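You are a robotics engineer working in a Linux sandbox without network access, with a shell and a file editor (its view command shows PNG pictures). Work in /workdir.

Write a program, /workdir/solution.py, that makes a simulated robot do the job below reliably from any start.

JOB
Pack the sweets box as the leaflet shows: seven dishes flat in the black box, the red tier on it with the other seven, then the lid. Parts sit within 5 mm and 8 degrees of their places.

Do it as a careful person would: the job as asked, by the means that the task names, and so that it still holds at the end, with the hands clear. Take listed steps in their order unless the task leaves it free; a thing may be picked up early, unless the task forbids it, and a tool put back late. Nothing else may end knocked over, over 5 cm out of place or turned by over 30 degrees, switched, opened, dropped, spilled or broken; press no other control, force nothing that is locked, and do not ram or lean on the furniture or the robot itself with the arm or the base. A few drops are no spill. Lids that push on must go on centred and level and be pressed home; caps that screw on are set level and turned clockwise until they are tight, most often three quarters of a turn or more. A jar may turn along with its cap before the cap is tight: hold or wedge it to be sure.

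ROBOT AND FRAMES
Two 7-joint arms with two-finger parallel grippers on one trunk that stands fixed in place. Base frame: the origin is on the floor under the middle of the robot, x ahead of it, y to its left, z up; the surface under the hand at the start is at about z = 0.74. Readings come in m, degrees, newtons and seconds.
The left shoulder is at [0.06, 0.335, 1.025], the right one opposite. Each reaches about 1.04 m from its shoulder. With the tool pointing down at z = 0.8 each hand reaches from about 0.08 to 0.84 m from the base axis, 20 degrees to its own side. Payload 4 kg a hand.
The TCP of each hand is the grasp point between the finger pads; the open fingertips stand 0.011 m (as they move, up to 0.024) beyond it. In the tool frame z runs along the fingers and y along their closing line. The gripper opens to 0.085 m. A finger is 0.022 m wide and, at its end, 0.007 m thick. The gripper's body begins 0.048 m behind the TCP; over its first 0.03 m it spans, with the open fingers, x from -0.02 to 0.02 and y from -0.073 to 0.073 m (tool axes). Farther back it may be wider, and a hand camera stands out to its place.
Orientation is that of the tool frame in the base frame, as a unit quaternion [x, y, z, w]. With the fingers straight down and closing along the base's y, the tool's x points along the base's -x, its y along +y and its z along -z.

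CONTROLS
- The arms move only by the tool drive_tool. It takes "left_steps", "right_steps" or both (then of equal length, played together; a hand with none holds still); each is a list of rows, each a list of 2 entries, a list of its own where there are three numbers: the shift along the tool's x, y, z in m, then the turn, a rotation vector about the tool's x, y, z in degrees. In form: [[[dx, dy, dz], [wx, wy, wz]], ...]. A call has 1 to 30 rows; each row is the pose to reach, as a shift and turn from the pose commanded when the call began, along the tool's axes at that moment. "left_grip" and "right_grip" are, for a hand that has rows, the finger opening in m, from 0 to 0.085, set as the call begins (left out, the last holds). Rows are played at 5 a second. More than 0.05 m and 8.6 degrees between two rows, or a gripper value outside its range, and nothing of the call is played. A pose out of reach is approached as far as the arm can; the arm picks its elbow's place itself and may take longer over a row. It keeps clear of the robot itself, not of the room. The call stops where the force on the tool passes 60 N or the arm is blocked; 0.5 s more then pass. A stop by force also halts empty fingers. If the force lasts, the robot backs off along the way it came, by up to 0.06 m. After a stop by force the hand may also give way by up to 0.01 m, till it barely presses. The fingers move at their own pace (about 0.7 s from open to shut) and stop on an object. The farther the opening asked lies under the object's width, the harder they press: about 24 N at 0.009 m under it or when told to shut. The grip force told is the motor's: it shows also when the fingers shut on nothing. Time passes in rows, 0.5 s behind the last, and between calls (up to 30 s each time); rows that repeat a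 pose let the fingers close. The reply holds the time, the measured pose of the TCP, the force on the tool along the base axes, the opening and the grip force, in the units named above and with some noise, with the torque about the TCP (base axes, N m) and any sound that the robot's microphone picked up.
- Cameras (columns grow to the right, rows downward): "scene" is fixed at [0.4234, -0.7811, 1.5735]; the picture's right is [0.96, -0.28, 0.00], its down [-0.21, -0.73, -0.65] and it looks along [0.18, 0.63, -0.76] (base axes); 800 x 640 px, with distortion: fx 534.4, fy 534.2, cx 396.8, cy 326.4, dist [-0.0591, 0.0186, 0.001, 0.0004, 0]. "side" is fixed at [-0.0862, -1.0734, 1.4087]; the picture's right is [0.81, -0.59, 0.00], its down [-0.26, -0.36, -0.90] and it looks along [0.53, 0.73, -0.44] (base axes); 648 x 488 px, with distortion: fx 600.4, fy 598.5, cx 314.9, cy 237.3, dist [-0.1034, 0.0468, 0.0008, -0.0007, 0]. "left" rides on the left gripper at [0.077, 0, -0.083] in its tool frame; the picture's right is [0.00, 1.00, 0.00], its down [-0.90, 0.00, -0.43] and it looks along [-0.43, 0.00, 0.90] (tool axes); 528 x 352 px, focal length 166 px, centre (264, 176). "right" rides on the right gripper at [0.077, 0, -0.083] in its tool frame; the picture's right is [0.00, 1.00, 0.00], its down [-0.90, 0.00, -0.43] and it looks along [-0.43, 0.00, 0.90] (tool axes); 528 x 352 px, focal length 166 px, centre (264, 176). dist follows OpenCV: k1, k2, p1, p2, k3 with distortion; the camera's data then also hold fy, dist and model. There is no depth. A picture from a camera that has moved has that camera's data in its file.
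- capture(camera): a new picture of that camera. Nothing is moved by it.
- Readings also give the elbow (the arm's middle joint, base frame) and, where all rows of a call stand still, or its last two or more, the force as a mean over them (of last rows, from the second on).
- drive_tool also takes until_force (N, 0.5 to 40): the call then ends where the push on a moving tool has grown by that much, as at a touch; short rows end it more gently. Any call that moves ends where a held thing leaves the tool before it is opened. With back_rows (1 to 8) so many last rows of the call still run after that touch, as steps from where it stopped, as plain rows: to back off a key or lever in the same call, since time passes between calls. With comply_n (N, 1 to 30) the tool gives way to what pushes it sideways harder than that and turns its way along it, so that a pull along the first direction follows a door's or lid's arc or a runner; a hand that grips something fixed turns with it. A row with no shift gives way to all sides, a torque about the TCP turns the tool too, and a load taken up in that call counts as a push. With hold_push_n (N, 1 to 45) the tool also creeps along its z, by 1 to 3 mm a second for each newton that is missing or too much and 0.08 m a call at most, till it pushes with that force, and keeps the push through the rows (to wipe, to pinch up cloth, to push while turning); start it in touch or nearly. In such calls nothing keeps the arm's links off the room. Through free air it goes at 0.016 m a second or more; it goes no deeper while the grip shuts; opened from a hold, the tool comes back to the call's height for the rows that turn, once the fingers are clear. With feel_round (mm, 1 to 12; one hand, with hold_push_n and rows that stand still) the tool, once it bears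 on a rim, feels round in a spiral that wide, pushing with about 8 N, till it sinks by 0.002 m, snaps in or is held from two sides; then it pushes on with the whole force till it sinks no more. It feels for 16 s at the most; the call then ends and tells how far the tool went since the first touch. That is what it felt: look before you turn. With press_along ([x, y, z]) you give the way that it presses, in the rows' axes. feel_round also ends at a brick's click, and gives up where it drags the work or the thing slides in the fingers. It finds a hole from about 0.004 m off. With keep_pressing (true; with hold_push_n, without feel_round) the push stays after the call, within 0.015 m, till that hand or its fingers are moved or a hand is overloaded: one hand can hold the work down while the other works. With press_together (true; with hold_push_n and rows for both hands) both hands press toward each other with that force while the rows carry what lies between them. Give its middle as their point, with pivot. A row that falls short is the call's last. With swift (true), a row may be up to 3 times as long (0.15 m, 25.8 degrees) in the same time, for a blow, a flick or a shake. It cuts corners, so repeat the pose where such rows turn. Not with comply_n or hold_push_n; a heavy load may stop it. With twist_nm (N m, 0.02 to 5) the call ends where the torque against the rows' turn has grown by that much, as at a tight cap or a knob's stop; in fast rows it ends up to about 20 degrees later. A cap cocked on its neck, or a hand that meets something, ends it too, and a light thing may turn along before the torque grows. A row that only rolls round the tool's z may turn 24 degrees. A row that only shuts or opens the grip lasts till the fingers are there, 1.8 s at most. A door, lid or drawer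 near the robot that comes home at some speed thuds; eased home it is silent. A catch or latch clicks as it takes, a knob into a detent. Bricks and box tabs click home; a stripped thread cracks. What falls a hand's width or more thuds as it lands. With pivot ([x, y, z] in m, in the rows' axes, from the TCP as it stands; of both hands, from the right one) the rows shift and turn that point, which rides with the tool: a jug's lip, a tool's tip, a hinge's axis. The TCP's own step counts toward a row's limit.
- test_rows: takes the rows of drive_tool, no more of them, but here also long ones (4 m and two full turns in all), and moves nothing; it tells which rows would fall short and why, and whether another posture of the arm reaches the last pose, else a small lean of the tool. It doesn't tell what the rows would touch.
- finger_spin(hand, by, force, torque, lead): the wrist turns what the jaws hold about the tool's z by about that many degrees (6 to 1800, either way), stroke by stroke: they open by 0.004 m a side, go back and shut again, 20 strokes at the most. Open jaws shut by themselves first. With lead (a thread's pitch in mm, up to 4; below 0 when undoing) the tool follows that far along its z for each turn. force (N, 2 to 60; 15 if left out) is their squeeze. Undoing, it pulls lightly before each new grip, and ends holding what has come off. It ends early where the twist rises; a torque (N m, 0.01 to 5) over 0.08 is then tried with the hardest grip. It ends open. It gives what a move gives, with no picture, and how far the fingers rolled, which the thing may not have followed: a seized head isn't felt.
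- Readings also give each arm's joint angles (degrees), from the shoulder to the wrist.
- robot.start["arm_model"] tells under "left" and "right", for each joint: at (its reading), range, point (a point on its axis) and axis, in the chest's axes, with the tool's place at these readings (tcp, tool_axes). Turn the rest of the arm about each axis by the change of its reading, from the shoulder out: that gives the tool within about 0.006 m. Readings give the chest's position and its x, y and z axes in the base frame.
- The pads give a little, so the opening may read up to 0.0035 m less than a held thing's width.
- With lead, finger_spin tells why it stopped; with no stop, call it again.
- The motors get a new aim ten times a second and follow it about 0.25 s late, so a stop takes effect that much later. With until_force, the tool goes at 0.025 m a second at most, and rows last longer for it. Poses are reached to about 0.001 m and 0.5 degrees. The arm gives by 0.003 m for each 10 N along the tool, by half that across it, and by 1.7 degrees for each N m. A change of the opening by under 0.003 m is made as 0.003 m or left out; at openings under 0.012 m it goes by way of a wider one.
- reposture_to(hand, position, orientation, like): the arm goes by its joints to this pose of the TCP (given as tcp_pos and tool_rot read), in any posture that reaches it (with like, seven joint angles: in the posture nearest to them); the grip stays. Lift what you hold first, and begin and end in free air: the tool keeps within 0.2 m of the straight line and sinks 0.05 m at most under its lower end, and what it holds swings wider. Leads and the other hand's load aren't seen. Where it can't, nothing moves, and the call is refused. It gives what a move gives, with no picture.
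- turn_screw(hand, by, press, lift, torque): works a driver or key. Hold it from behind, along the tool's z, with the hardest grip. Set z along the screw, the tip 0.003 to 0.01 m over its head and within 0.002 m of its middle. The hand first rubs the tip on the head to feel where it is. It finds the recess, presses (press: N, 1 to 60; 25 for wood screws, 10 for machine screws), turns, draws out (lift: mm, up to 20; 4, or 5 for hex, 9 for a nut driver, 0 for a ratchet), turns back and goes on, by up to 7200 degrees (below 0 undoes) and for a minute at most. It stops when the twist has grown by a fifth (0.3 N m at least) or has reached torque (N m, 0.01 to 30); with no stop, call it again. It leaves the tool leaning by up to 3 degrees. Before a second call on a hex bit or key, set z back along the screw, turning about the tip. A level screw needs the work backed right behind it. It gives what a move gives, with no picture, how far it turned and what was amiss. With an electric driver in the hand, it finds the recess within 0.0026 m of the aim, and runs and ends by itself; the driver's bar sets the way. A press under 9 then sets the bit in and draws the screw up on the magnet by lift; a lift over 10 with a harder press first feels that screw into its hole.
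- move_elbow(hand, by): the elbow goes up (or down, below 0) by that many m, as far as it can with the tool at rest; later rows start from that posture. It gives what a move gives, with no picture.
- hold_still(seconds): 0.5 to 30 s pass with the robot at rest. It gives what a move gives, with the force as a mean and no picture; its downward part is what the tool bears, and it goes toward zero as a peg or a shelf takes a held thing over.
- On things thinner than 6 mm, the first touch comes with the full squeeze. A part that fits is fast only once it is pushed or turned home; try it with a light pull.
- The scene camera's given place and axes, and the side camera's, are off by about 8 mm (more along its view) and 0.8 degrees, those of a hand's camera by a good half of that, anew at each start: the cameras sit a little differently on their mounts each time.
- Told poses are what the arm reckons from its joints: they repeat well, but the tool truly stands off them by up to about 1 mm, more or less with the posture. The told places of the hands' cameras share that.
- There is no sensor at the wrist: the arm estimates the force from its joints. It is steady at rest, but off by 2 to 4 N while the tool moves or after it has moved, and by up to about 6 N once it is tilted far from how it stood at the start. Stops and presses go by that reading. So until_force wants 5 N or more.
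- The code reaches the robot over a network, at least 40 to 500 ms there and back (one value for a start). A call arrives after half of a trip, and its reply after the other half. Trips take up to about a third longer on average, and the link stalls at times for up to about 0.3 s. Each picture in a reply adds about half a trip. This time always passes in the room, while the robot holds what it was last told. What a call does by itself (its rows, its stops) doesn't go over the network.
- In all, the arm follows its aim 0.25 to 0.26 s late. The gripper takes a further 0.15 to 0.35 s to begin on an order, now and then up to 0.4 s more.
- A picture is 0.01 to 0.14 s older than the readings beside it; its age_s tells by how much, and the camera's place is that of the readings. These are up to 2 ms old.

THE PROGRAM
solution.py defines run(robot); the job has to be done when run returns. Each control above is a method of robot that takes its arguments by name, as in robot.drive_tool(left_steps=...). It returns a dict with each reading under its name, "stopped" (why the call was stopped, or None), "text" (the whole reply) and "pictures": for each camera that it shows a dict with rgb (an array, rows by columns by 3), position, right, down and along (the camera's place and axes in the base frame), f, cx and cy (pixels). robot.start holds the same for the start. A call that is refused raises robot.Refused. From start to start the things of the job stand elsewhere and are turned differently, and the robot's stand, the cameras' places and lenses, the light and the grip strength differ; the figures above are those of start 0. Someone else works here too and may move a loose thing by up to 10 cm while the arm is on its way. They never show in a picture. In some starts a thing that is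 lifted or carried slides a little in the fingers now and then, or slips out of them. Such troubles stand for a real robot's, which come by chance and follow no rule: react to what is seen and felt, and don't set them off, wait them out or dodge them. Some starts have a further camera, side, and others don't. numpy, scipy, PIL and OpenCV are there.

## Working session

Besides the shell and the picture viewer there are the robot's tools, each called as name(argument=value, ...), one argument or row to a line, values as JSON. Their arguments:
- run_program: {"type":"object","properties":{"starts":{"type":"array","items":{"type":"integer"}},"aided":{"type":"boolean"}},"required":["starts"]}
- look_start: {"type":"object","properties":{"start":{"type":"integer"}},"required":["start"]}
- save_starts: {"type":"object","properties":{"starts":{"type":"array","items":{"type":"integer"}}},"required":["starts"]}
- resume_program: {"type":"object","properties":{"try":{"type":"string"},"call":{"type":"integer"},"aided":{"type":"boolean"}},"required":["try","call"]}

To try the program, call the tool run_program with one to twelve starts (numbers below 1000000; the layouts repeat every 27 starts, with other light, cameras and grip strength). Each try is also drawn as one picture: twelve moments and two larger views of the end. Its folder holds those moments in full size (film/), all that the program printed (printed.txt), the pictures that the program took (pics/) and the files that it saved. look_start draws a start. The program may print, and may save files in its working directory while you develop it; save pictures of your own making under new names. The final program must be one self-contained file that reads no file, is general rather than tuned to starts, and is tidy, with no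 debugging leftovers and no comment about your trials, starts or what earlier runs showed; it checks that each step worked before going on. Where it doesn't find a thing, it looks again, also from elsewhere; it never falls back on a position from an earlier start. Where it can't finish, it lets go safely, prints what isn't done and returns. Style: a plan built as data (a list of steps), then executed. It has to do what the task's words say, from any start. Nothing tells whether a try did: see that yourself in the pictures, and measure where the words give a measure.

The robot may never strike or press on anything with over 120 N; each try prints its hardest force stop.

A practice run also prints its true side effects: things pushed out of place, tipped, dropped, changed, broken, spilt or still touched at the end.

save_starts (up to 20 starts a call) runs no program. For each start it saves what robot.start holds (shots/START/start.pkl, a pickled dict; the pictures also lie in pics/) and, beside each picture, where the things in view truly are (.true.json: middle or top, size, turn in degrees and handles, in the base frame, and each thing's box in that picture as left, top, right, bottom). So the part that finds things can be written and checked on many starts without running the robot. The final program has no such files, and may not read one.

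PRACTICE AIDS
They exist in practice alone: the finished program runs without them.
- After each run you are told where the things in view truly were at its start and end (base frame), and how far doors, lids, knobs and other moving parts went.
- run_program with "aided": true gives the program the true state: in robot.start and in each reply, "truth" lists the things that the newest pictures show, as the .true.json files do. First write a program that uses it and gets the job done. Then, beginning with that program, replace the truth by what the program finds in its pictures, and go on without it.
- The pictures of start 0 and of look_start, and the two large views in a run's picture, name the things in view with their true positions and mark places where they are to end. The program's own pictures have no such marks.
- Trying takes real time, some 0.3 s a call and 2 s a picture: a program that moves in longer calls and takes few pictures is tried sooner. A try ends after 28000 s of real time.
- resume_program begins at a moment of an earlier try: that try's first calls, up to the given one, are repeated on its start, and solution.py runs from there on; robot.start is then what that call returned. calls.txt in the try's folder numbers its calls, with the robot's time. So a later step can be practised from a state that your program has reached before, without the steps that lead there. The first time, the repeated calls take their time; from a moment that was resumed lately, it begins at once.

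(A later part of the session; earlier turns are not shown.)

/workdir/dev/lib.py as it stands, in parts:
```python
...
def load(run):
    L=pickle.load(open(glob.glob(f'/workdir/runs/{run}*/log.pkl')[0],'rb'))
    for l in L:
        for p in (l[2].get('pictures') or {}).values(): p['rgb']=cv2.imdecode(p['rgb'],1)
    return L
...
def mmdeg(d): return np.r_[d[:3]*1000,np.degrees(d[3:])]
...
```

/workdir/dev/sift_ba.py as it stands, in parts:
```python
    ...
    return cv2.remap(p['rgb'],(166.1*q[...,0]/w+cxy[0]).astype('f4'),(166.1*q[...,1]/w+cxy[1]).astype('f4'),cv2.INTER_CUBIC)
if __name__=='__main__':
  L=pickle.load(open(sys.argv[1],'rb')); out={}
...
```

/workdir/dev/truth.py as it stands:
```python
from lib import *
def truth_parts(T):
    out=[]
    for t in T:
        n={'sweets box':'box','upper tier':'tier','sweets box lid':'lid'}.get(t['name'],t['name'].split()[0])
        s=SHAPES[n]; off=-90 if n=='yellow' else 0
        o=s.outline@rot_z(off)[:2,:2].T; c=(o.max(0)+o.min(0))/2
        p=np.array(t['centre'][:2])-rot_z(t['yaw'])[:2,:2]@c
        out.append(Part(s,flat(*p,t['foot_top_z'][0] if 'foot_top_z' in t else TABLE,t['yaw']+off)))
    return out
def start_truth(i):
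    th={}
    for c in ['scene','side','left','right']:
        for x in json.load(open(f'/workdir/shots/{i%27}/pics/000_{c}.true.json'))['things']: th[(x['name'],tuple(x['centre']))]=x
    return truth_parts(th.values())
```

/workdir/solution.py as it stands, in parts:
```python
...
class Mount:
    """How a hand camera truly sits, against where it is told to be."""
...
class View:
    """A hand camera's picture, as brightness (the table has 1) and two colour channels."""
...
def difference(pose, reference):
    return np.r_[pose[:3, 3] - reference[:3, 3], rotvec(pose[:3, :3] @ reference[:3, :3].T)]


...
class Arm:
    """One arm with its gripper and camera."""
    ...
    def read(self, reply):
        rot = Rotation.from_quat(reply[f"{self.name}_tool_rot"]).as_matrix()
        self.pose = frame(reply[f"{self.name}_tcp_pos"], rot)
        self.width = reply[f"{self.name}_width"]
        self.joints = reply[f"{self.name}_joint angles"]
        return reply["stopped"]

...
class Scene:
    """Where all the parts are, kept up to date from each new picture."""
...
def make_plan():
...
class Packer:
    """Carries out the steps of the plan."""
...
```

run_program(
  starts=[2,0],
)

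```text
start 2: the program ran to its end; ended at 1086 s after 490 calls; force stops 0; side effects: none; picture: runs/014_start2/film.png
truly, at the start (base frame, m): sweets box middle [0.588, 0.093, 0.769], turned 164.0 degrees; upper tier middle [0.834, 0.193, 0.772], turned -93.0 degrees; sweets box lid middle [0.839, -0.097, 0.759], turned -173.0 degrees; red red date dish middle [0.594, 0.542, 0.762], turned 159.0 degrees; red red date dish middle [0.468, 0.355, 0.762], turned 93.0 degrees; green pumpkin seed dish middle [0.67, 0.27, 0.762], turned 2.0 degrees; blue dried plum dish middle [0.522, 0.248, 0.762], turned 1.0 degrees; white lotus seed dish middle [0.599, 0.391, 0.762], turned 14.0 degrees; yellow candied ginger dish middle [0.556, 0.317, 0.762], turned -1.0 degrees; yellow candied ginger dish middle [0.773, 0.36, 0.762], turned 47.0 degrees; teal melon seed dish middle [0.721, -0.415, 0.762], turned 72.0 degrees; teal melon seed dish middle [0.668, -0.089, 0.762], turned 7.0 degrees; purple longan dish middle [0.808, -0.294, 0.762], turned -2.0 degrees; purple longan dish middle [0.507, -0.194, 0.762], turned 23.0 degrees; pink peanut dish middle [0.565, -0.325, 0.762], turned 104.0 degrees; pink peanut dish middle [0.568, -0.088, 0.762], turned 2.0 degrees
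truly, at the end (base frame, m): sweets box middle [0.588, 0.092, 0.769], turned 164.0 degrees; upper tier middle [0.589, 0.092, 0.824], turned -106.0 degrees; sweets box lid middle [0.589, 0.093, 0.869], turned 164.0 degrees; red red date dish middle [0.632, 0.081, 0.768], turned -106.0 degrees; red red date dish middle [0.601, 0.133, 0.768], turned -16.0 degrees; green pumpkin seed dish middle [0.534, 0.061, 0.768], turned -105.0 degrees; blue dried plum dish middle [0.533, 0.13, 0.768], turned 74.0 degrees; white lotus seed dish middle [0.578, 0.051, 0.768], turned -16.0 degrees; yellow candied ginger dish middle [0.612, 0.017, 0.768], turned -15.0 degrees; yellow candied ginger dish middle [0.567, 0.098, 0.768], turned -105.0 degrees; teal melon seed dish middle [0.616, 0.028, 0.826], turned -106.0 degrees; teal melon seed dish middle [0.563, 0.157, 0.826], turned 74.0 degrees; purple longan dish middle [0.535, 0.05, 0.826], turned 75.0 degrees; purple longan dish middle [0.645, 0.133, 0.826], turned -106.0 degrees; pink peanut dish middle [0.53, 0.111, 0.826], turned 74.0 degrees; pink peanut dish middle [0.65, 0.076, 0.826], turned -106.0 degrees
.07]
   target off [ 1.1  0.1 -0.7  0.1  0.1  3.9]
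      gauge [(np.float64(0.71), 102, [0.2, 0.0, 0.5, -0.1, -0.0, -0.2]), (np.float64(0.73), 101, [0.8, 0.0, 1.8, -0.1, -0.2, -0.6])]
   held 0.71 102 [-0.1  0.1 -0.5  0.  -0.1  0.2] tray 0.84 191 [0.18 0.07 0.07]
   target off [-0.1 -0.1 -0.5  0.1  0.   0.2]
   down False [ 0.2 -0.   0.6 -0.1  0.1  0.2]
      gauge [(np.float64(0.86), 119, [0.6, 2.0, 0.1, -0.1, 0.2, -0.0]), (np.float64(0.87), 119, [-0.1, 1.9, -0.1, -0.3, 1.5, 0.2])]
   after 0.86 119 [ 0.6  2.   0.1 -0.1  0.2 -0. ]
put the orange dish into the tier right True 0.2 tilt 8 call 456
   pick off [-1.1 -0.8  0.4  0.   0.   0.1]
      gauge [(np.float64(0.89), 126, [0.3, -0.0, 1.0, -0.1, 0.0, -0.1]), (np.float64(0.9), 126, [0.6, 0.2, 1.6, -0.0, -0.4, -0.1])]
   held 0.89 126 [-0.3  0.  -1.   0.1 -0.1  0.1] tray 0.82 242 [0.1  0.09 0.06]
   target off [-1.   0.6 -1.   0.1 -0.   0. ]
   down False [-0.  -0.1  0.7 -0.   0.  -0.1]
      gauge [(np.float64(0.97), 134, [-0.0, -0.3, 0.1, 0.1, -0.1, -0.4]), (np.float64(0.97), 134, [0.1, -0.1, 0.3, 0.3, -0.4, -0.4])]
   after 0.97 134 [-0.  -0.3  0.1  0.1 -0.1 -0.4]
   inspect [('purple', np.float64(0.81), [-0.3, -0.5, -0.6, 0.1, 0.1, -0.0]), ('teal', np.float64(0.76), [0.6, -0.1, -0.9, 0.0, 0.1, -0.2]), ('purple', np.float64(0.69), [1.5, -0.9, -0.9, 0.1, 0.0, 0.1]), ('teal', np.float64(0.76), [0.2, 0.8, -1.1, 0.1, 0.1, 0.1]), ('pink', np.float64(0.89), [0.4, -0.1, -0.4, 0.1, 0.0, 0.1]), ('pink', np.float64(0.9), [0.6, 1.8, -0.7, 0.1, 0.1, -0.2]), ('orange', np.float64(0.89), [0.1, 0.1, -0.7, 0.1, 0.1, -0.3])]
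put on the lid right True 2.1 tilt 27 call 471
   pick off [-1.6  1.8 -0.1  0.1  0.3  0. ]
      gauge [(np.float64(0.86), 118, [0.6, -0.3, 1.0, 0.2, -0.3, 0.2]), (np.float64(0.8), 118, [0.8, -0.6, 0.7, 0.1, 0.0, 0.0])]
   held 0.86 118 [-0.5  0.3 -1.  -0.2  0.3 -0.2] tray 0.88 170 [0.27 0.18 0.1 ]
   target off [-0.3  0.2 -1.  -0.2  0.3 -0.2]
   down True [ 0.3  0.2  2.1  0.   0.1 -0.1]
      gauge [(np.float64(0.86), 119, [0.3, -0.3, -0.0, -0.0, -0.1, 0.1]), (np.float64(0.86), 119, [0.3, -0.3, -0.0, -0.0, -0.1, 0.1])]
   held 0.86 119 [-0.2  0.2  0.1 -0.   0.1 -0.1] tray 0.88 174 [0.19 0.13 0.09]
   target off [-0.4  0.2  0.1  0.   0.1 -0.2]
   down False [ 0.1  0.6  1.4  0.  -0.1  0. ]
      gauge [(np.float64(0.86), 127, [-0.4, 0.7, 1.3, -0.2, 0.5, -0.1]), (np.float64(0.86), 127, [-0.4, 0.7, 1.3, -0.2, 0.6, -0.1])]
   after 0.86 127 [-0.4  0.7  1.3 -0.2  0.5 -0.1]
cpu 103 calls 491 pictures 118

start 0: the program ran to its end; ended at 1142 s after 506 calls; force stops 0; side effects: none; picture: runs/014_start0/film.png
truly, at the start (base frame, m): sweets box middle [0.572, -0.074, 0.769], turned -90.0 degrees; upper tier middle [0.823, 0.083, 0.772], turned -87.0 degrees; sweets box lid middle [0.859, -0.14, 0.759], turned -97.0 degrees; red red date dish middle [0.522, 0.374, 0.762], turned 175.0 degrees; red red date dish middle [0.478, 0.2, 0.762], turned 97.0 degrees; green pumpkin seed dish middle [0.656, 0.096, 0.762], turned 12.0 degrees; blue dried plum dish middle [0.527, 0.066, 0.762], turned -1.0 degrees; white lotus seed dish middle [0.602, 0.238, 0.762], turned -30.0 degrees; yellow candied ginger dish middle [0.768, 0.27, 0.762], turned -159.0 degrees; yellow candied ginger dish middle [0.704, 0.361, 0.762], turned 8.0 degrees; teal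 melon seed dish middle [0.516, -0.28, 0.762], turned -164.0 degrees; teal melon seed dish middle [0.709, -0.462, 0.762], turned 18.0 degrees; purple longan dish middle [0.731, -0.329, 0.762], turned 93.0 degrees; purple longan dish middle [0.621, -0.338, 0.762], turned 30.0 degrees; pink peanut dish middle [0.578, -0.532, 0.762], turned -98.0 degrees; pink peanut dish middle [0.676, -0.222, 0.762], turned 18.0 degrees
truly, at the end (base frame, m): sweets box middle [0.572, -0.074, 0.769], turned -90.0 degrees; upper tier middle [0.571, 0.137, 0.772], turned -90.0 degrees; sweets box lid middle [0.859, -0.14, 0.759], turned -97.0 degrees; red red date dish middle [0.617, -0.074, 0.768], turned -90.0 degrees; red red date dish middle [0.573, -0.031, 0.768], turned 0.0 degrees; green pumpkin seed dish middle [0.528, -0.118, 0.768], turned -90.0 degrees; blue dried plum dish middle [0.509, -0.052, 0.768], turned 90.0 degrees; white lotus seed dish middle [0.573, -0.116, 0.768], turned 1.0 degrees; yellow candied ginger dish middle [0.55, -0.074, 0.768], turned -90.0 degrees; yellow candied ginger dish middle [0.616, -0.139, 0.768], turned 0.0 degrees; teal melon seed dish middle [0.516, -0.28, 0.762], turned -164.0 degrees; teal melon seed dish middle [0.709, -0.462, 0.762], turned 18.0 degrees; purple longan dish middle [0.731, -0.329, 0.762], turned 93.0 degrees; purple longan dish middle [0.621, -0.338, 0.762], turned 30.0 degrees; pink peanut dish middle [0.578, -0.532, 0.762], turned -98.0 degrees; pink peanut dish middle [0.676, -0.222, 0.762], turned 18.0 degrees
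 133 [-0.1 -0.5  1.1  0.3 -0.1  0. ] tray False
   target off [-0.1 -0.5  1.1  0.3 -0.1  0. ]
   down False [ 0.1  0.3  1.3 -0.3  0.2 -0.1]
      gauge [(np.float64(0.75), 270, [-0.5, 0.8, 0.1, 0.9, 0.3, 0.1]), (np.float64(0.76), 270, [-0.5, 1.0, 0.3, 1.0, 0.3, 0.1])]
   after 0.75 270 [-0.5  0.8  0.1  0.9  0.3  0.1]
put on the tier left True 0.0 tilt 0 call 472
   pick off [ 0.2  0.1  0.1  0.1 -0.1  0. ]
      gauge [(np.float64(0.73), 133, [0.1, 2.1, 1.4, 1.6, -0.3, -0.2]), (np.float64(0.74), 131, [-0.1, 2.9, 2.8, 2.5, -0.3, -0.0])]
   held 0.73 133 [-0.  -0.4 -3.8 -1.6  0.4  0.2] tray 0.94 117 [0.19 0.2  0.08]
   target off [ 1.2  2.1 -3.8 -1.6  0.3 -0. ]
   down True [0.1 0.8 4.4 0.2 0.  0.2]
      gauge [(np.float64(0.75), 133, [0.1, 0.9, 0.8, 0.6, 0.0, 0.2]), (np.float64(0.75), 131, [0.0, 1.3, 1.3, 1.0, 0.0, 0.3])]
   held 0.75 133 [ 0.2 -0.3 -1.7 -0.6 -0.  -0.2] tray 0.93 118 [0.19 0.19 0.07]
   target off [ 0.2 -0.1 -1.7 -0.6 -0.  -0.2]
   down True [-0.1 -0.3  6.5 -0.1  0.1 -0.1]
      gauge [(np.float64(0.74), 131, [-0.4, 0.0, 0.3, 0.2, 0.0, -0.0]), (np.float64(0.74), 131, [-0.4, 0.1, 0.4, 0.3, 0.0, -0.0])]
   held 0.74 131 [ 0.4  0.2 -0.6 -0.2 -0.   0. ] tray 0.93 119 [0.19 0.19 0.07]
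   target off [ 0.2  0.3 -0.6 -0.2 -0.   0. ]
   down True [-0.1  0.5  6.5  0.1  0.  -0.1]
put on the tier: the tier part does not go down into its place
      gauge [(np.float64(0.8), 135, [0.2, -2.1, -2.0, -1.3, 0.2, -0.1]), (np.float64(0.8), 135, [0.3, -2.9, -3.2, -2.1, 0.2, -0.2])]
   held 0.8 135 [-0.5  0.7  4.1  1.3 -0.3  0.1] tray False
   target off [-0.5  0.7  4.1  1.3 -0.2  0.1]
   down True [ 0.2  0.1  3.1 -0.2 -0.1  0.1]
      gauge [(np.float64(0.8), 134, [-0.2, -0.3, -0.9, -0.7, 0.2, -0.1]), (np.float64(0.8), 134, [-0.1, -0.7, -1.5, -1.1, 0.2, -0.2])]
   held 0.8 134 [-0.2 -0.4  1.9  0.7 -0.2  0.1] tray False
   target off [-0.2 -0.4  1.9  0.7 -0.2  0.1]
   down False [-0.1 -0.2  0.8 -0.2  0.1 -0.1]
      gauge [(np.float64(0.75), 270, [-0.3, 0.3, 0.0, 0.8, 0.2, 0.1]), (np.float64(0.76), 270, [-0.3, 0.4, 0.1, 0.8, 0.2, 0.1])]
   after 0.75 270 [-0.3  0.3  0.   0.8  0.2  0.1]
Traceback (most recent call last):
  File "solution.py", line 1450, in run
    try: _run(rec)
         ~~~~^^^^^
  File "solution.py", line 1429, in run
    getattr(packer, step.action)(step)
    ~~~~~~~~~~~~~~~~~~~~~~~~~~~~^^^^^^
  File "solution.py", line 1393, in put
    raise Trouble("all attempts failed")
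<run_path>.Trouble: all attempts failed

cpu 99 calls 507 pictures 114
```

```bash
cd /workdir; sed 's/np.float64//g' runs/014_start2/printed.txt | grep -v gauge | cut -c1-420 | head -120
```

```text
put the red dish into the box left True 0.6 tilt 0 call 33
   pick off [-0.1 -2.7 -0.3  0.1 -0.   0. ]
put the red dish into the box: the left arm did not arrive: stopped in row 8 (left hand): the held thing left the tool; the commanded pose is now the measured one
put the red dish into the box left True 0.5 tilt 0 call 44
   pick off [-2.4  0.4 -0.5 -0.  -0.  -0. ]
   held 0.84 248 [ 0.2  0.2 -0.9  0.3  0.2 -0.2] tray 0.66 178 [0.24 0.24 0.1 ]
   target off [ 0.2  0.3 -0.9  0.1 -0.3 -0.4]
   down False [ 0.6  1.   0.4  0.1 -0.4  0.4]
   after 0.89 129 [ 0.3  0.5 -0.   0.  -0.  -0.1]
put the red dish into the box left True 0.9 tilt 0 call 58
   pick off [ 1.7  2.4  0.2  0.  -0.   0.1]
   held 0.91 214 [ 0.1  0.1 -0.7 -0.1  0.2  0.1] tray 0.89 196 [0.07 0.11 0.07]
   target off [-0.8 -1.2 -0.7 -0.1  0.2  0.2]
   down False [ 0.7 -0.4  0.2  0.1 -0.2  0.1]
   after 0.89 254 [ 0.5 -0.4 -0.3 -0.1  0.1  0.1]
put the green dish into the box left True 3.5 tilt 0 call 71
   pick off [-0.7 -0.7  0.4 -0.   0.   0.6]
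   held 0.78 128 [-0.2 -0.6 -0.4  0.1 -0.1 -0.1] tray 0.66 254 [0.2  0.15 0.08]
   target off [ 0.6  0.8 -0.4 -0.1 -0.1 -0.1]
   down True [ 0.4  0.6  3.4  0.   0.  -0.2]
   held 0.77 130 [-1.2 -1.3  0.9 -0.3  0.  -0.6] tray 0.66 255 [0.2  0.15 0.08]
   target off [-1.1  1.2  0.9  0.1  0.3 -0.5]
   down True [0.1 0.4 2.5 0.1 0.  0.1]
   held 0.8 129 [ 0.4  0.3  0.5 -0.2  0.   0.7] tray 0.66 255 [0.2  0.15 0.08]
   target off [ 0.2 -0.5  0.5  0.1  0.2  0.7]
   down True [ 0.6 -0.3  1.8 -0.  -0.1 -0.1]
   after 0.6 151 [-0.3  0.5 -0.  -0.1  0.   0.7]
put the blue dish into the box left True 0.4 tilt 0 call 94
   pick off [-0.2  1.  -0.   0.1  0.   0. ]
   held 0.8 166 [ 0.3  0.5 -0.4 -0.2 -0.1 -0.1] tray 0.77 265 [0.08 0.08 0.06]
   target off [-0.1  0.3 -0.4  0.  -0.2 -0.1]
   down False [-0.   0.6  0.6  0.1 -0.1 -0. ]
   after 0.91 189 [-0.2  0.6  0.  -0.   0.  -0.3]
put the yellow dish into the box left True 2.1 tilt 0 call 107
   pick off [-0.9 -1.7 -0.1  0.1 -0.   0.5]
   held 0.79 82 [ 0.2 -0.2 -0.4 -0.  -0.2 -0. ] tray 0.83 181 [0.2  0.24 0.13]
   target off [-1.4 -0.6 -0.4 -0.2  0.1 -0.1]
   down False [ 0.4  0.1  0.5 -0.   0.1  0.2]
   after 0.94 73 [ 0.9  0.6  0.1  0.1 -0.   0.3]
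put the white dish into the box left True 0.1 tilt 0 call 120
   pick off [-0.2  0.2 -0.4  0.  -0.1  0.2]
   held 0.73 116 [-0.3  0.1 -0.7 -0.  -0.2  0.4] tray 0.83 225 [0.12 0.11 0.06]
   target off [ 0.6  0.7 -0.7 -0.1 -0.2  0.3]
   down False [ 0.4  0.   0.  -0.2 -0.1 -0.1]
   after 0.98 118 [ 0.1  0.2  0.1  0.1  0.1 -0. ]
put the yellow dish into the box left True 1.6 tilt 15 call 133
   pick off [-1.1 -1.1 -0.1 -0.   0.  -0.1]
   held 0.86 74 [ 0.2 -0.8 -0.2  0.1  0.  -0.2] tray 0.80 230 [0.09 0.12 0.07]
   target off [-0.8  0.5 -0.2 -0.1  0.  -0.2]
   down False [ 0.9 -0.3 -0.2 -0.1 -0.2  0.1]
   after 0.96 104 [ 1.1 -0.4  0.1  0.1  0.1  0.2]
   inspect [('red', (0.92), [0.8, 0.6, -1.1, -0.1, 0.1, -0.0]), ('red', (0.88), [0.4, -0.6, -1.1, 0.0, 0.1, 0.0]), ('green', (0.87), [-0.5, -0.1, -0.6, 0.0, 0.1, 0.4]), ('blue', (0.92), [-0.2, 0.5, -0.8, 0.0, 0.0, -0.3]), ('yellow', (0.84), [0.4, -0.5, -0.6, -0.0, 0.0, 0.2]), ('white', (0.94), [0.5, -0.1, -0.7, -0.0, 0.1, 0.1]), ('yellow', (0.93), [0.2, -0.6, -0.7, 0.0, 0.1, 0.2])]
put on the tier left True 1.4 tilt 0 call 148
   pick off [-0.7 -1.3  0.7  0.  -0.2 -0.1]
   held 0.82 132 [ 0.6 -0.4 -0.6 -1.1 -0.1  0.1] tray 0.90 156 [0.15 0.19 0.07]
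   target off [-0.6 -0.  -0.6 -0.2 -1.   0.1]
   down True [-0.2  0.1  2.4 -0.1 -0.1 -0. ]
   held 0.8 117 [ 0.1  0.3 -0.9 -0.5  0.   0.1] tray 0.90 158 [0.16 0.19 0.07]
   target off [-0.1  0.2 -0.9 -0.2 -0.4  0.1]
   down True [-0.4  0.   2.6  0.1  0.1  0.1]
   held 0.79 117 [-0.1 -0.4  0.1 -0.  -0.2 -0.1] tray 0.90 158 [0.16 0.19 0.07]
   target off [-0.1 -0.3  0.1  0.2 -0.1 -0.1]
   down True [ 0.1 -0.   3.4 -0.1 -0.1 -0.1]
put on the tier: the tier part does not go down into its place
   held 0.83 136 [-0.7  0.7  2.6  0.5 -0.2  0. ] tray False
   target off [-0.2 -0.9  2.6 -0.1  0.5  0. ]
   down False [-0.2 -0.2 -0.  -0.   0.1  0. ]
   after 0.76 268 [-0.1 -0.9  0.4  0.  -0.2  0.1]
put on the tier left True 0.1 tilt 0 call 178
   pick off [ 0.1  0.4  0.5 -0.1  0.1 -0. ]
   held 0.72 135 [-0.8  0.2 -1.4  0.3  1.4  0.1] tray 0.92 155 [0.19 0.14 0.07]
   target off [ 0.5  0.1 -1.4 -1.3  0.6  0.1]
   down True [ 0.1  0.9  2.2  0.2 -0.1 -0.1]
   held 0.81 121 [ 1.6 -0.2 -0.8  0.   0.4 -0. ] tray 0.92 157 [0.19 0.14 0.07]
   target off [ 0.5  1.4 -0.8 -0.4  0.1 -0. ]
   down True [-0.2  0.1  3.3  0.  -0.  -0.1]
   held 0.81 123 [ 0.1  0.2 -0.  -0.   0.1  0.1] tray 0.92 155 [0.19 0.15 0.07]
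   target off [-0.1  0.1 -0.  -0.1 -0.   0. ]
   down True [ 0.3 -0.7  3.3 -0.  -0.1  0.2]
put on the tier: the tier part does not go down into its place
   held 0.83 123 [ 0.2 -0.2  0.4  0.  -0.2 -0.1] tray False
   target off [ 0.3  0.1  0.4  0.2 -0.  -0.1]
   down True [ 0.4 -0.3  3.  -0.2  0.2  0.1]
   held 0.7 157 [-1.  -4.1 -2.3  0.2  3.5 -0. ] tray False
   target off [ 3.7 -2.  -2.3 -3.3  1.2 -0. ]
   held 0.7 158 [-0.2  0.1  1.1  0.  -0.4 -0.1] tray False
   target off [-0.2 -0.1  1.1  0.4 -0.1 -0.1]
   down True [ 0.2  0.6 10.3  0.2 -0.2 -0.1]
   held 0.7 158 [-0.1 -0.3  1.  -0.  -0.4 -0. ] tray False
   target off [ 0.3 -0.1  1.   0.4 -0.1 -0. ]
   down True [-0.2  0.2 10.  -0.2  0.3 -0.1]
setting the tier part aside: the tier part does not go down into its place
   held 0.69 157 [ 0.2  0.5  2.8  0.2 -0.9  0.1] tray False
   target off [-0.4  0.4  2.8  0.9 -0.1  0.1]
   down True [ 1.1  0.4  6.7  0.  -0.2  0. ]
   held 0.7 159 [ 1.  -0.3 -0.2 -0.3  0.3  0. ] tray False
   target off [ 0.6  0.8 -0.2 -0.4 -0.2  0. ]
   down True [-0.2  0.3  7.2 -0.1  0.1 -0.1]
   held 0.71 157 [-1.2  0.1  0.   0.1 -0.3 -0. ] tray False
   target off [-0.4 -1.1  0.   0.3 -0.  -0. ]
   down True [ 0.2  0.2  7.  -0.  -0.   0. ]
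setting the tier part aside: the tier part does not go down into its place
   held 0.7 156 [ 0.4 -0.1 -1.   0.   0.4  0.1] tray False
   target off [ 0.2  0.4 -1.  -0.4  0.1  0.1]
   down True [ 0.2  0.1  8.1  0.1  0.2 -0.1]
   held 0.7 157 [ 0.3  0.1  2.2  0.2 -0.8  0. ] tray False
   target off [ 0.   0.3  2.2  0.8 -0.   0. ]
   down True [ 0.   0.3  5.8  0.  -0.3 -0.2]
   held 0.69 156 [ 0.1 -0.1 -1.4 -0.1  0.5 -0.1] tray False
   target off [ 0.1  0.1 -1.4 -0.5  0.  -0.1]
   down True [0.4 0.  7.2 0.  0.1 0.3]
setting the tier part aside: the tier part does not go down into its place
put on the tier left True 0.0 tilt 0 call 260
   pick off [ 0.6 -1.6  1.  -0.1 -0.1 -0.5]
   held 0.82 121 [ 0.8  0.  -1.6 -0.3  1.4  0.2] tray 0.91 153 [0.19 0.14 0.07]
   target off [ 0.3  0.5 -1.6 -1.5  0.1  0.2]
   down True [ 0.3  0.3  2.8  0.1 -0.1  0. ]
   held 0.8 123 [ 0.2 -0.1 -1.1  0.4  0.3 -0. ] tray 0.92 153 [0.19 0.15 0.07]
   target off [ 0.4  0.2 -1.1 -0.2  0.4 -0.1]
   down True [-0.5 -0.2  3.6 -0.1  0.2 -0. ]
```

View /workdir/runs/014_start2/film.png

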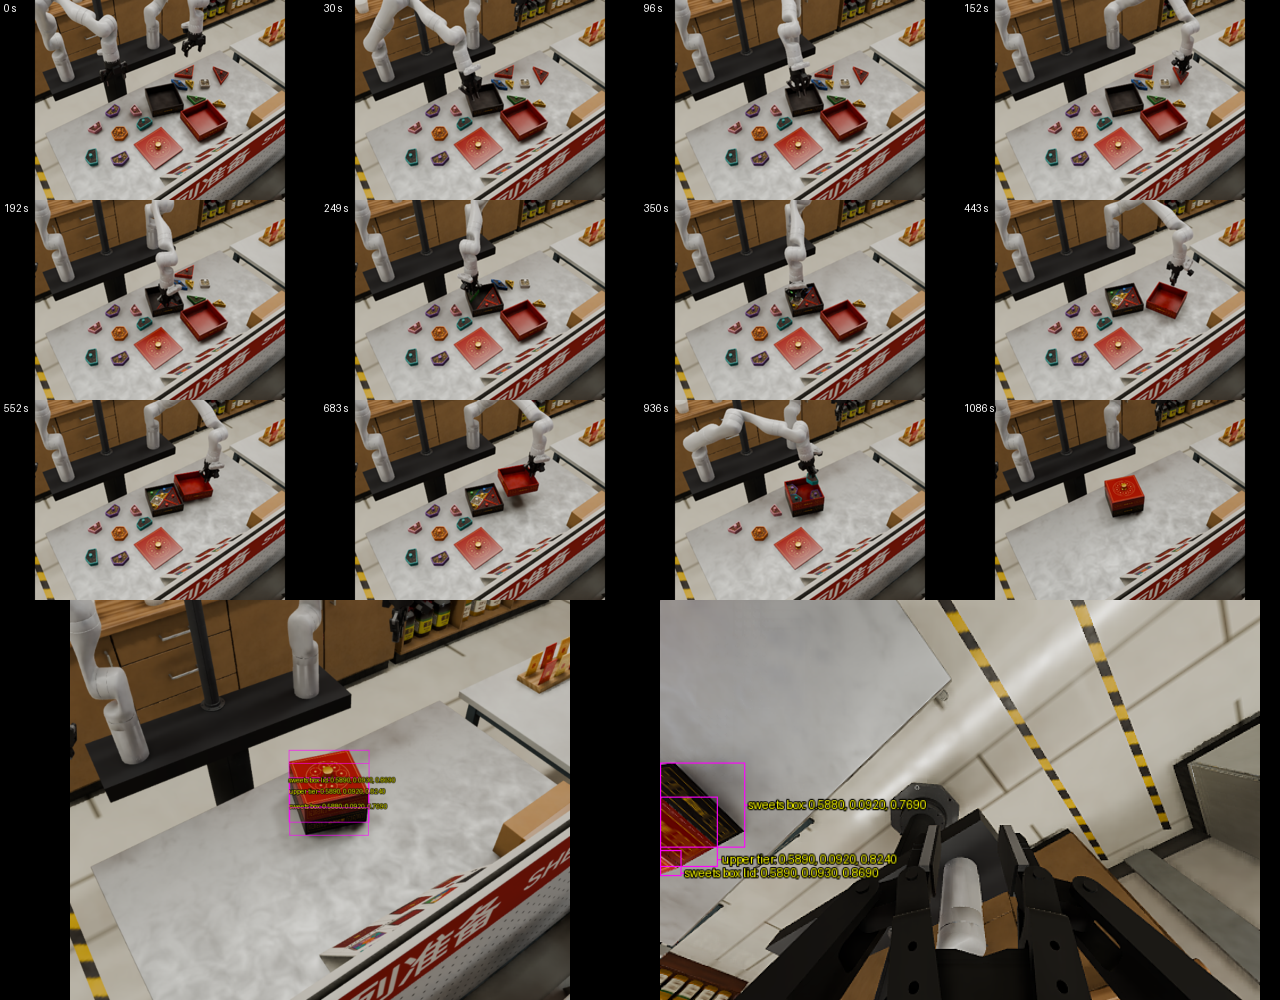

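```bash
cd /workdir; cat dev/calls.py; python3 dev/calls.py 014_start2 33 43;  python3 dev/calls.py 014_start2 71 94 | cut -c1-260; python3 dev/calls.py 014_start2 148 178 | cut -c1-260
```

```text
import sys; sys.path.insert(0,'/workdir/dev')
from truth import *
np.set_printoptions(precision=1)
L=load(sys.argv[1]); a,b=int(sys.argv[2]),int(sys.argv[3])
for i,(n,kw,r) in enumerate(L):
    if not a<=i<=b: continue
    if n=='capture': print(i,'capture',kw['camera']); continue
    if 'refused' in r: print(i,n,r); continue
    h=kw.get('hand') or ('left' if 'left_steps' in kw else 'right')
    st=kw.get(h+'_steps',[[[0,0,0],[0,0,0]]])
    print(i,n[:5],h[0],r['clock'],len(st),np.array(st[-1][0])*1000,{k:v for k,v in kw.items() if k in('until_force',h+'_grip')},r[h+'_tcp_pos'],'F',r[h+'_contact_force'],'T',r[h+'_wrist_torque'],'w',r[h+'_width'],(r['stopped'] or '')[:90], [round(j) for j in r[h+'_joint angles']] if len(sys.argv)>4 else '')
33 drive l 143.7 30 [399.2  68.8  28.7] {'left_grip': 0.0288} [0.5869, 0.5036, 0.8514] F [-2.7, 0.6, 1.2] T [-0.15, -0.42, -0.04] w 0.0288  
34 drive l 145.2 4 [-26.7  -9.1   1.9] {'left_grip': 0.0288} [0.5895, 0.5319, 0.8495] F [-1.4, 1.2, -0.3] T [-0.22, -0.26, 0.0] w 0.0288  
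35 capture left
36 drive l 146.8 3 [2.9 0.1 0.1] {} [0.59, 0.5281, 0.8499] F [-1.1, -1.3, 0.7] T [0.11, -0.24, 0.04] w 0.0288  
37 drive l 150.5 15 [-0.1  0.  56.1] {'until_force': 7} [0.5897, 0.5285, 0.7931] F [-2.7, 0.9, 1.8] T [-0.21, -0.31, -0.06] w 0.0288  
38 drive l 151.9 1 [0. 0. 0.] {'left_grip': 0} [0.5896, 0.5285, 0.7932] F [-3.0, 0.9, 2.2] T [-0.15, -0.33, -0.05] w 0.0148  
39 drive l 153.9 9 [ -0.1  -0.2 -76.9] {} [0.59, 0.5289, 0.8659] F [-1.5, 0.9, -0.1] T [-0.18, -0.17, 0.03] w 0.0 stopped in row 8 (left hand): the held thing left the tool; the commanded pose is now the  
40 drive l 155.2 1 [0. 0. 0.] {'left_grip': 0.0288} [0.59, 0.5288, 0.8662] F [-1.7, 0.4, 0.7] T [-0.09, -0.2, -0.01] w 0.0288  
41 drive l 162.1 30 [ -55.4  183.8 -112. ] {'left_grip': 0.02} [0.4043, 0.5789, 0.9778] F [-0.5, 1.8, 1.2] T [-0.21, -0.06, 0.04] w 0.02  
42 drive l 163.1 2 [ 0.4 -4.5 -2.5] {'left_grip': 0.02} [0.4002, 0.5805, 0.9802] F [-1.1, 1.3, 0.1] T [-0.16, -0.2, -0.04] w 0.02  
43 capture left
71 drive l 228.8 25 [-101.5  -92.7   -0.2] {'left_grip': 0.0288} [0.684, 0.257, 0.8495] F [-3.0, 0.1, 1.5] T [0.05, -0.37, -0.03] w 0.0292  
72 capture left
73 drive l 230.5 3 [-0.9 -0.1  0.7] {} [0.6839, 0.2571, 0.8487] F [-2.4, 0.3, 2.1] T [-0.03, -0.31, -0.05] w 0.0292  
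74 drive l 234.0 14 [-0.1 -0.1 54.6] {'until_force': 7} [0.6834, 0.2566, 0.7938] F [-1.5, 2.0, 0.3] T [-0.3, -0.15, 0.05] w 0.0292  
75 drive l 235.3 1 [0. 0. 0.] {'left_grip': 0} [0.6834, 0.2566, 0.794] F [-1.2, 2.0, 0.8] T [-0.31, -0.15, 0.09] w 0.0148  
76 drive l 237.7 9 [ -0.   -0.1 -75.8] {} [0.6832, 0.2567, 0.8703] F [-0.7, 0.1, 0.3] T [-0.01, -0.21, 0.01] w 0.0148  
77 drive l 242.7 21 [-263.2   20.9    0.2] {} [0.5181, 0.0518, 0.8702] F [1.4, -0.3, 0.2] T [0.04, 0.23, -0.1] w 0.0148  
78 capture left
79 drive l 244.4 3 [-0.4 -0.7  0.5] {} [0.5182, 0.0518, 0.8698] F [-0.6, 0.6, -0.7] T [-0.09, -0.03, -0.11] w 0.0148  
80 drive l 248.9 18 [-0.2  0.  71.1] {'until_force': 7} [0.5184, 0.0526, 0.803] F [-3.6, 1.9, 0.9] T [-0.16, -0.56, -0.08] w 0.0148 stopped in row 18 (left hand): the force on the tool changed by as much as was asked; the  
81 drive l 251.2 8 [  0.1  -0.1 -66.6] {} [0.518, 0.0518, 0.8702] F [-1.4, 1.5, -1.8] T [-0.1, -0.14, -0.11] w 0.0148  
82 drive l 252.5 3 [0.1 0.5 0.2] {} [0.5179, 0.0519, 0.8696] F [-1.7, 0.2, -1.8] T [0.07, -0.2, -0.14] w 0.0148  
83 capture left
84 drive l 254.3 3 [-1.6  0.3 -0.8] {} [0.5165, 0.0526, 0.8702] F [-3.1, -0.3, -0.8] T [0.07, -0.35, -0.08] w 0.0148  
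85 drive l 258.7 18 [-0.  -0.3 70.9] {'until_force': 7} [0.517, 0.0536, 0.8029] F [-2.5, 0.8, 1.7] T [-0.11, -0.46, 0.01] w 0.0148 stopped in row 18 (left hand): the force on the tool changed by as much as was asked; the  
86 drive l 261.0 8 [ -0.2   0.1 -67.5] {} [0.5165, 0.0531, 0.8706] F [-2.2, 1.0, -0.2] T [-0.27, -0.29, -0.08] w 0.0148  
87 drive l 262.3 3 [0.2 0.1 0. ] {} [0.5166, 0.0531, 0.8703] F [-2.2, 1.2, -0.2] T [-0.3, -0.29, -0.08] w 0.0148  
88 capture left
89 drive l 264.1 3 [ 0.5 -0.  -0.5] {} [0.517, 0.053, 0.8706] F [-2.8, -0.1, 0.0] T [-0.17, -0.44, -0.12] w 0.0148  
90 drive l 268.8 18 [ 0.4 -0.3 70.9] {'until_force': 7} [0.5175, 0.0525, 0.8027] F [-1.2, 0.6, 1.7] T [-0.07, -0.16, 0.06] w 0.0148 stopped in row 18 (left hand): the force on the tool changed by as much as was asked; the  
91 drive l 270.1 1 [0. 0. 0.] {'left_grip': 0.0248} [0.5175, 0.0526, 0.8027] F [-1.0, 0.7, 1.1] T [-0.09, -0.12, 0.08] w 0.0248  
92 drive l 271.9 6 [ -0.2   0.1 -46.3] {} [0.5172, 0.0523, 0.849] F [-1.0, 2.8, -0.5] T [-0.41, -0.02, -0.11] w 0.0248  
93 capture left
94 drive l 276.1 9 [-166.5  -99.4    0.4] {'left_grip': 0.0288} [0.5228, 0.2462, 0.8496] F [-2.5, 0.6, -0.6] T [-0.05, -0.35, 0.03] w 0.0288  
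148 drive l 390.4 13 [ 129.  -170.1    9.3] {'left_grip': 0.0195} [0.746, 0.1965, 0.8488] F [-2.2, 0.9, 0.7] T [-0.1, -0.23, -0.1] w 0.0196  
149 capture left
150 drive l 392.2 3 [ 1.2  0.7 -1. ] {} [0.7465, 0.1953, 0.8503] F [-0.8, 1.0, 0.1] T [-0.17, 0.02, -0.11] w 0.0196  
151 drive l 395.3 12 [-0.   0.3 47.1] {'until_force': 7} [0.7455, 0.1954, 0.8027] F [-1.3, 0.6, 1.2] T [-0.05, -0.2, -0.01] w 0.0196  
152 drive l 396.7 1 [0. 0. 0.] {'left_grip': 0} [0.7457, 0.196, 0.8039] F [0.4, 1.7, 1.2] T [0.0, -0.09, 0.04] w 0.006  
153 drive l 399.2 9 [  0.2  -0.1 -75. ] {} [0.7443, 0.1947, 0.8783] F [-1.3, 1.6, -2.1] T [-0.21, 0.16, -0.07] w 0.006  
154 drive l 402.4 13 [ 60.4 221.7  -0.5] {} [0.5207, 0.1456, 0.8779] F [-0.6, 1.7, -3.6] T [-0.16, 0.25, -0.12] w 0.006  
155 capture left
156 drive l 404.3 4 [34.1  9.1  0.5] {} [0.5029, 0.1155, 0.8777] F [-1.7, -0.8, -2.9] T [0.18, 0.06, -0.12] w 0.006  
157 drive l 406.7 7 [ 0.1  0.5 25. ] {'until_force': 7} [0.5025, 0.1154, 0.8562] F [-1.5, 0.6, -3.0] T [0.03, 0.15, 0.03] w 0.006 stopped in row 7 (left hand): the force on the tool changed by as much as was asked; the c 
158 drive l 408.2 4 [  0.   -0.4 -21.5] {} [0.5031, 0.1149, 0.8771] F [-0.9, 0.2, -5.5] T [0.03, 0.12, -0.02] w 0.006  
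159 drive l 409.7 4 [-33.8  -8.8  -0.1] {} [0.5201, 0.1452, 0.8772] F [-2.3, 0.0, -3.7] T [0.06, 0.01, 0.0] w 0.006  
160 capture left
161 drive l 411.6 4 [33.6  8.9  0.5] {} [0.5028, 0.115, 0.8768] F [-0.6, 0.8, -3.7] T [0.07, 0.3, 0.01] w 0.006  
162 drive l 413.9 7 [-0.   0.7 25. ] {'until_force': 7} [0.5023, 0.1151, 0.8558] F [-0.9, 0.5, -0.6] T [0.12, 0.17, 0.0] w 0.006 stopped in row 7 (left hand): the force on the tool changed by as much as was asked; the c 
163 drive l 415.3 4 [ -0.   -0.5 -21.4] {} [0.5025, 0.1152, 0.8777] F [-1.8, -0.2, -5.5] T [0.15, 0.02, -0.03] w 0.006  
164 drive l 416.9 4 [-34.2  -9.    0.6] {} [0.5203, 0.1459, 0.8773] F [-2.5, 1.6, -2.9] T [-0.13, -0.05, -0.05] w 0.006  
165 capture left
166 drive l 418.8 4 [34.3  8.8 -0.3] {} [0.5023, 0.1151, 0.8773] F [-2.0, 0.6, -2.1] T [-0.09, 0.09, -0.08] w 0.006  
167 drive l 421.1 7 [ 0.1  0.6 25.1] {'until_force': 7} [0.5025, 0.1153, 0.8561] F [-0.4, -0.1, -2.1] T [0.09, 0.27, 0.0] w 0.006 stopped in row 7 (left hand): the force on the tool changed by as much as was asked; the c 
168 drive l 422.6 4 [ -0.1  -0.6 -20.6] {} [0.5033, 0.115, 0.8765] F [-0.8, -0.2, -3.7] T [0.11, 0.23, -0.02] w 0.006  
169 drive l 423.9 3 [ 0.1 -0.6 -0. ] {} [0.5031, 0.115, 0.8762] F [-0.7, -0.2, -3.9] T [0.11, 0.25, 0.0] w 0.006  
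170 drive l 427.2 12 [-178.1 -102.8    3.1] {} [0.6502, 0.2579, 0.8769] F [-0.9, 2.0, -3.4] T [-0.44, 0.14, 0.01] w 0.006  
171 capture left
172 drive l 429.0 3 [ 0.6  0.5 -2.6] {} [0.6499, 0.258, 0.879] F [-2.0, 1.3, -2.8] T [-0.29, 0.09, 0.0] w 0.006  
173 drive l 433.6 20 [ 0.6  1.3 76.8] {'until_force': 7} [0.6501, 0.2575, 0.8037] F [-1.0, 0.2, 1.2] T [0.03, 0.37, 0.12] w 0.006  
174 drive l 434.9 1 [0. 0. 0.] {'left_grip': 0.0155} [0.6501, 0.2578, 0.8022] F [-0.5, 1.0, 0.3] T [-0.08, 0.02, -0.03] w 0.016  
175 drive l 436.8 6 [ -0.3  -0.8 -46.4] {} [0.6504, 0.2581, 0.8492] F [-1.4, 0.6, 0.4] T [-0.09, -0.18, -0.04] w 0.016  
176 capture left
177 drive l 438.7 1 [0. 0. 0.] {'left_grip': 0.0195} [0.6502, 0.258, 0.8487] F [-1.3, 0.6, 0.3] T [-0.09, -0.14, -0.05] w 0.02  
178 drive l 443.0 18 [-88.4 -88.8   1.4] {'left_grip': 0.0195} [0.684, 0.3782, 0.8499] F [-1.9, -0.3, -2.9] T [0.02, -0.27, 0.0] w 0.02  
```

```bash
cd /workdir; sed 's/np.float64//g' runs/014_start2/printed.txt | grep -v gauge | cut -c1-220 | sed -n '121,400p' | grep -E 'put|down|after'; echo ======; sed 's/np.float64//g' runs/014_start0/printed.txt | grep -v gauge | cut -c1-220 | grep -E 'put|down|after' | head -70
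```

```text
   down True [-0.  -0.1  6.8  0.1 -0.1  0.1]
put on the tier: the tier part does not go down into its place
   down True [ 0.6  0.6  4.8 -0.3 -0.  -0.1]
   down True [-0.5  0.8  3.8  0.4  0.1 -0.1]
   down True [ 0.  -0.2  3.9 -0.2  0.1  0.1]
setting the tier part aside: the tier part does not go down into its place
   down True [ 0.1 -0.   2.8  0.  -0.1 -0. ]
   down True [ 0.2 -0.1  2.9 -0.1  0.  -0. ]
   down True [-0.3  0.6  1.9  0.3 -0.  -0.1]
   after 0.84 270 [ 0.4  0.1  0.8 -0.3 -0.1 -0.1]
put on the tier left True 0.0 tilt 0 call 316
   down True [ 0.  -0.3  1.8 -0.1  0.2  0.1]
   after 0.88 226 [ 0.6  0.8  0.2 -0.3  0.1  0.1]
put the purple dish into the tier left True 1.5 tilt 8 call 329
   down False [-0.3 -0.1  0.  -0.1 -0.1  0.1]
   after 0.78 115 [-0.2 -0.4 -0.   0.1 -0.1  0.2]
put the teal dish into the tier right True 2.1 tilt 8 call 342
   down False [ 0.3  1.2  1.1  0.1 -0.1  0.1]
   after 0.83 138 [ 0.3  0.1  0.3 -0.1  0.  -0.2]
put the purple dish into the tier right True 1.1 tilt 15 call 360
put the purple dish into the tier: the right arm did not arrive: stopped in row 5 (right hand): the held thing left the tool; the commanded pose is now the measured one
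put the purple dish into the tier right True 1.0 tilt 15 call 374
   down False [ 0.2 -0.5  0.5 -0.1 -0.1 -0.1]
   after 0.74 110 [-1.3 -2.6 -0.6 -5.3  3.  -0.3]
put the purple dish into the tier right True 0.1 tilt 0 call 387
   down False [-0.   0.8  0.4  0.2 -0.1 -0.2]
   after 0.77 157 [ 2.  -0.7 -0.  -0.1  0.2 -0.1]
put the teal dish into the tier right True 1.0 tilt 8 call 400
put the teal dish into the tier: the right arm did not arrive: stopped in row 12 (right hand): the held thing left the tool; the commanded pose is now the measured one
put the teal dish into the tier right True 1.5 tilt 15 call 415
   down False [ 0.7  0.1  0.4 -0.  -0.1 -0.1]
   after 0.55 96 [ 0.6 -0.1  0.  -0.  -0.  -0.5]
put the pink dish into the tier right True 1.7 tilt 15 call 428
   down False [ 0.3  0.3  0.4 -0.   0.1 -0.3]
   after 0.77 89 [-0.2  0.3 -0.1  0.  -0.1 -0.4]
put the pink dish into the tier right True 0.3 tilt 0 call 441
   down False [ 0.2 -0.   0.6 -0.1  0.1  0.2]
   after 0.86 119 [ 0.6  2.   0.1 -0.1  0.2 -0. ]
put the orange dish into the tier right True 0.2 tilt 8 call 456
   down False [-0.  -0.1  0.7 -0.   0.  -0.1]
   after 0.97 134 [-0.  -0.3  0.1  0.1 -0.1 -0.4]
put on the lid right True 2.1 tilt 27 call 471
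   down True [ 0.3  0.2  2.1  0.   0.1 -0.1]
   down False [ 0.1  0.6  1.4  0.  -0.1  0. ]
   after 0.86 127 [-0.4  0.7  1.3 -0.2  0.5 -0.1]
======
put the red dish into the box left True 0.9 tilt 8 call 33
   down False [ 0.3 -0.5  1.5 -0.1 -0.1  0. ]
   after 0.56 180 [-0.4 -0.2  0.3  0.1  0.   0.1]
put the red dish into the box left True 0.6 tilt 0 call 47
   down False [-0.1 -0.5  0.8  0.2 -0.3  0. ]
   after 0.87 257 [-0.6 -1.   1.5  0.5  0.5  0.3]
put the green dish into the box left True 3.1 tilt 8 call 60
put the green dish into the box: the green part and its place cannot both be seen
   down False [ 0.7 -0.3 -0.1 -0.2 -0.1  0.3]
   after 0.79 106 [ 0.8 -0.2 -0.1 -0.   0.1  0. ]
put the green dish into the box left True 3.1 tilt 8 call 77
   down False [ 0.  -0.7  0.4 -0.1 -0.1 -0.2]
   after 0.69 102 [ 0.7 -0.5  0.2  0.1 -0.1 -0. ]
put the blue dish into the box left True 0.3 tilt 0 call 90
   down False [ 0.1  0.2  0.4  0.   0.2 -0. ]
   after 0.79 191 [ 0.5  1.2  0.8 -0.   0.4  0.9]
put the yellow dish into the box left True 4.6 tilt 15 call 103
   down True [-0.2 -0.3  3.7  0.1  0.1  0.2]
   down True [-0.1  0.1  3.8 -0.1 -0.3 -0.1]
   down True [ 0.2 -0.1  3.8  0.2  0.1  0.1]
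put the yellow dish into the box: the yellow part does not go down into its place
   down True [ 0.6  0.2  3.5 -0.1  0.1  0. ]
   down True [-0.3  0.2  3.1 -0.1  0.1 -0. ]
   down True [0.4 0.1 2.9 0.  0.1 0. ]
setting the yellow part aside: the yellow part does not go down into its place
   down True [ 0.1 -0.6  3.1 -0.1 -0.4  0. ]
   down True [ 0.5  0.1  3.1  0.2 -0.1 -0.2]
   down True [ 0.2 -0.3  3.  -0.2  0.  -0.1]
setting the yellow part aside: the yellow part does not go down into its place
   down True [-0.5 -0.   3.1 -0.1  0.  -0.1]
   down True [-0.3  0.4  2.8  0.3  0.1  0.1]
   down False [ 0.7 -0.6  2.7 -0.2 -0.3 -0.1]
setting the yellow part aside: the yellow part does not go down into its place
put the yellow dish into the box right True 3.0 tilt 0 call 184
   down False [ 0.9 -0.   1.2 -0.1 -0.   0.2]
   after 0.8 141 [ 0.7 -0.3  0.4 -0.1  0.1 -0.2]
put the white dish into the box left True 1.0 tilt 8 call 199
put the white dish into the box: the white part has been moved
put the white dish into the box left True 0.2 tilt 8 call 204
   down False [-0.1 -0.   1.1 -0.1 -0.  -0.1]
   after 0.89 103 [-0.1  0.1  0.3  0.   0.2  0.1]
put the yellow dish into the box left True 0.8 tilt 8 call 217
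   down False [ 0.4  0.4  1.2  0.2 -0.2 -0. ]
   after 0.85 92 [-0.8 -0.3  0.2  0.   0.1 -0.3]
put on the tier left True 1.4 tilt 15 call 232
put on the tier: the tier part and its place cannot both be seen
   down False [ 0.6  0.  -0.1  0.1 -0.1 -0.1]
   after 0.77 206 [-0.3  1.4  2.6  0.   0.9 -0.5]
put on the tier left True 0.0 tilt 0 call 250
   down True [-0.4  0.2  5.  -0.1 -0.1 -0.1]
   down True [ 0.  -0.   8.   0.1 -0.1  0.1]
   down True [-0.1 -0.4  8.5  0.1  0.1  0.2]
put on the tier: the tier part does not go down into its place
   down True [ 1.2 -0.   4.3 -0.3 -0.1 -0.1]
   down True [-0.8  0.2  1.6 -0.1  0.2 -0.2]
   after 0.74 272 [-0.4  0.8  0.3  0.9  0.3 -0.2]
put on the tier left True 0.0 tilt 0 call 285
   down True [ 0.1  0.6  4.   0.2 -0.  -0.1]
   down True [-0.5 -0.   5.7  0.1  0.2  0.2]
   down True [-0.4  0.4  6.9 -0.1 -0.1 -0.2]
put on the tier: the tier part does not go down into its place
   down True [-0.7  0.3  2.2  0.1  0.2  0. ]
   down False [ 0.2 -1.2  1.2 -0.3 -0.1 -0.1]
   after 0.75 270 [0.3 0.  0.2 0.9 0.2 0.1]
put on the tier left True 0.0 tilt 0 call 320
   down True [-0.1  0.4  4.7  0.1 -0.  -0. ]
   down True [ 0.   0.3  6.6  0.1 -0.1  0. ]
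   down True [-0.2  0.3  7.3  0.1  0.   0.1]
put on the tier: the tier part does not go down into its place
   down True [ 0.8 -0.6  3.7 -0.5  0.  -0.1]
```

```bash
cd /workdir; cat > dev/replay.py <<'E'
# replay.py RUN: run the code of that run (or, with 'cur', the current code) on the recorded replies
import sys; sys.path.insert(0,'/workdir/dev')
from truth import *
import types
class End(BaseException): pass
class Replay:
    class Refused(Exception): pass
    def __init__(s,L): s.L=L; s.k=0; s.start=L[0][2]
    @property
    def log(s): return s.L[:s.k+1]
    def __getattr__(s,name):
        def call(**kw):
            if s.k+1>=len(s.L): raise End('log over')
            n,k,r=s.L[s.k+1]
            if n!=name or set(k)!=set(kw): raise End(f'diverged at {s.k+1}: {name} {set(kw)} vs {n} {set(k)}')
            s.k+=1
            if 'refused' in r: raise s.Refused(r['refused'])
            return r
        return call
def module_of(run):
    m=types.ModuleType('sol'); sys.modules['sol']=m
    exec(compile(open(f'/workdir/runs/{run}/solution.py').read(),'sol','exec'),m.__dict__); return m
def states(run):
    """For each capture of the run: what the program believed just before it and just before the next call."""
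    fn=f'/workdir/tmp/states_{run}.pkl'
    if os.path.exists(fn): return pickle.load(open(fn,'rb'))
    m=module_of(run); R=Replay(load(run)); plan=m.make_plan(); P=m.Packer(R,plan); out={}
    def snap():
        sc=P.scene; ix=lambda p: None if p is None else sc.parts.index(p)
        return dict(parts=[(p.name,None if p.pose is None else p.pose.copy(),ix(p.tray)) for p in sc.parts],held=ix(sc.held))
    ol=m.Arm.look; op=m.Arm.play; last=[None]
    def close():
        if last[0] is not None: out[last[0]]['after']=snap(); last[0]=None
    def look(self):
        close(); b=snap(); v=ol(self); out[R.k]=dict(hand=self.name,tool=self.pose,width=self.width,before=b); last[0]=R.k; return v
    def play(self,*a,**k): close(); return op(self,*a,**k)
    m.Arm.look=look; m.Arm.play=play; m.print=lambda *a,**k: None
    try:
        for s in plan: getattr(P,s.action)(s)
    except (End,Exception) as e: print('replay ended:',e)
    close()
    res=dict(shots=out,mounts={a.name:a.mount.pose for a in P.arms}); pickle.dump(res,open(fn,'wb')); return res
def shot(L,S,k,when='before'):
    """(view, scene) of capture k with the current code."""
    s=S['shots'][k]; pic=L[k][2]['pictures'][s['hand']]
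    v=View(pic,Mount(S['mounts'][s['hand']],True),s['tool'],s['width']); v.rgb=pic['rgb']
    sc=Scene()
    for p,(n,pose,t) in zip(sc.parts,s[when]['parts']): p.pose=pose; p.tray=None if t is None else sc.parts[t]
    sc.held=None if s[when]['held'] is None else sc.parts[s[when]['held']]
    return v,sc
if __name__=='__main__':
    for run in sys.argv[1:]: S=states(run); print(run,len(S['shots']),{h:mmdeg(difference(m,np.eye(4))) for h,m in S['mounts'].items()})
E
export OMP_NUM_THREADS=1; (python3 dev/replay.py 014_start2 & python3 dev/replay.py 014_start0; wait)
```

```text
replay ended: all attempts failed
014_start0 114 {'right': array([ 2.054,  2.806,  6.172,  0.16 ,  0.25 , -0.053]), 'left': array([ 1.453,  0.602, -6.709,  0.526, -0.112,  0.121])}
014_start2 118 {'right': array([-7.404, -0.695, -0.156,  0.019,  0.138,  0.237]), 'left': array([ 0.107,  1.705, -9.434, -0.446,  0.294, -0.25 ])}
```

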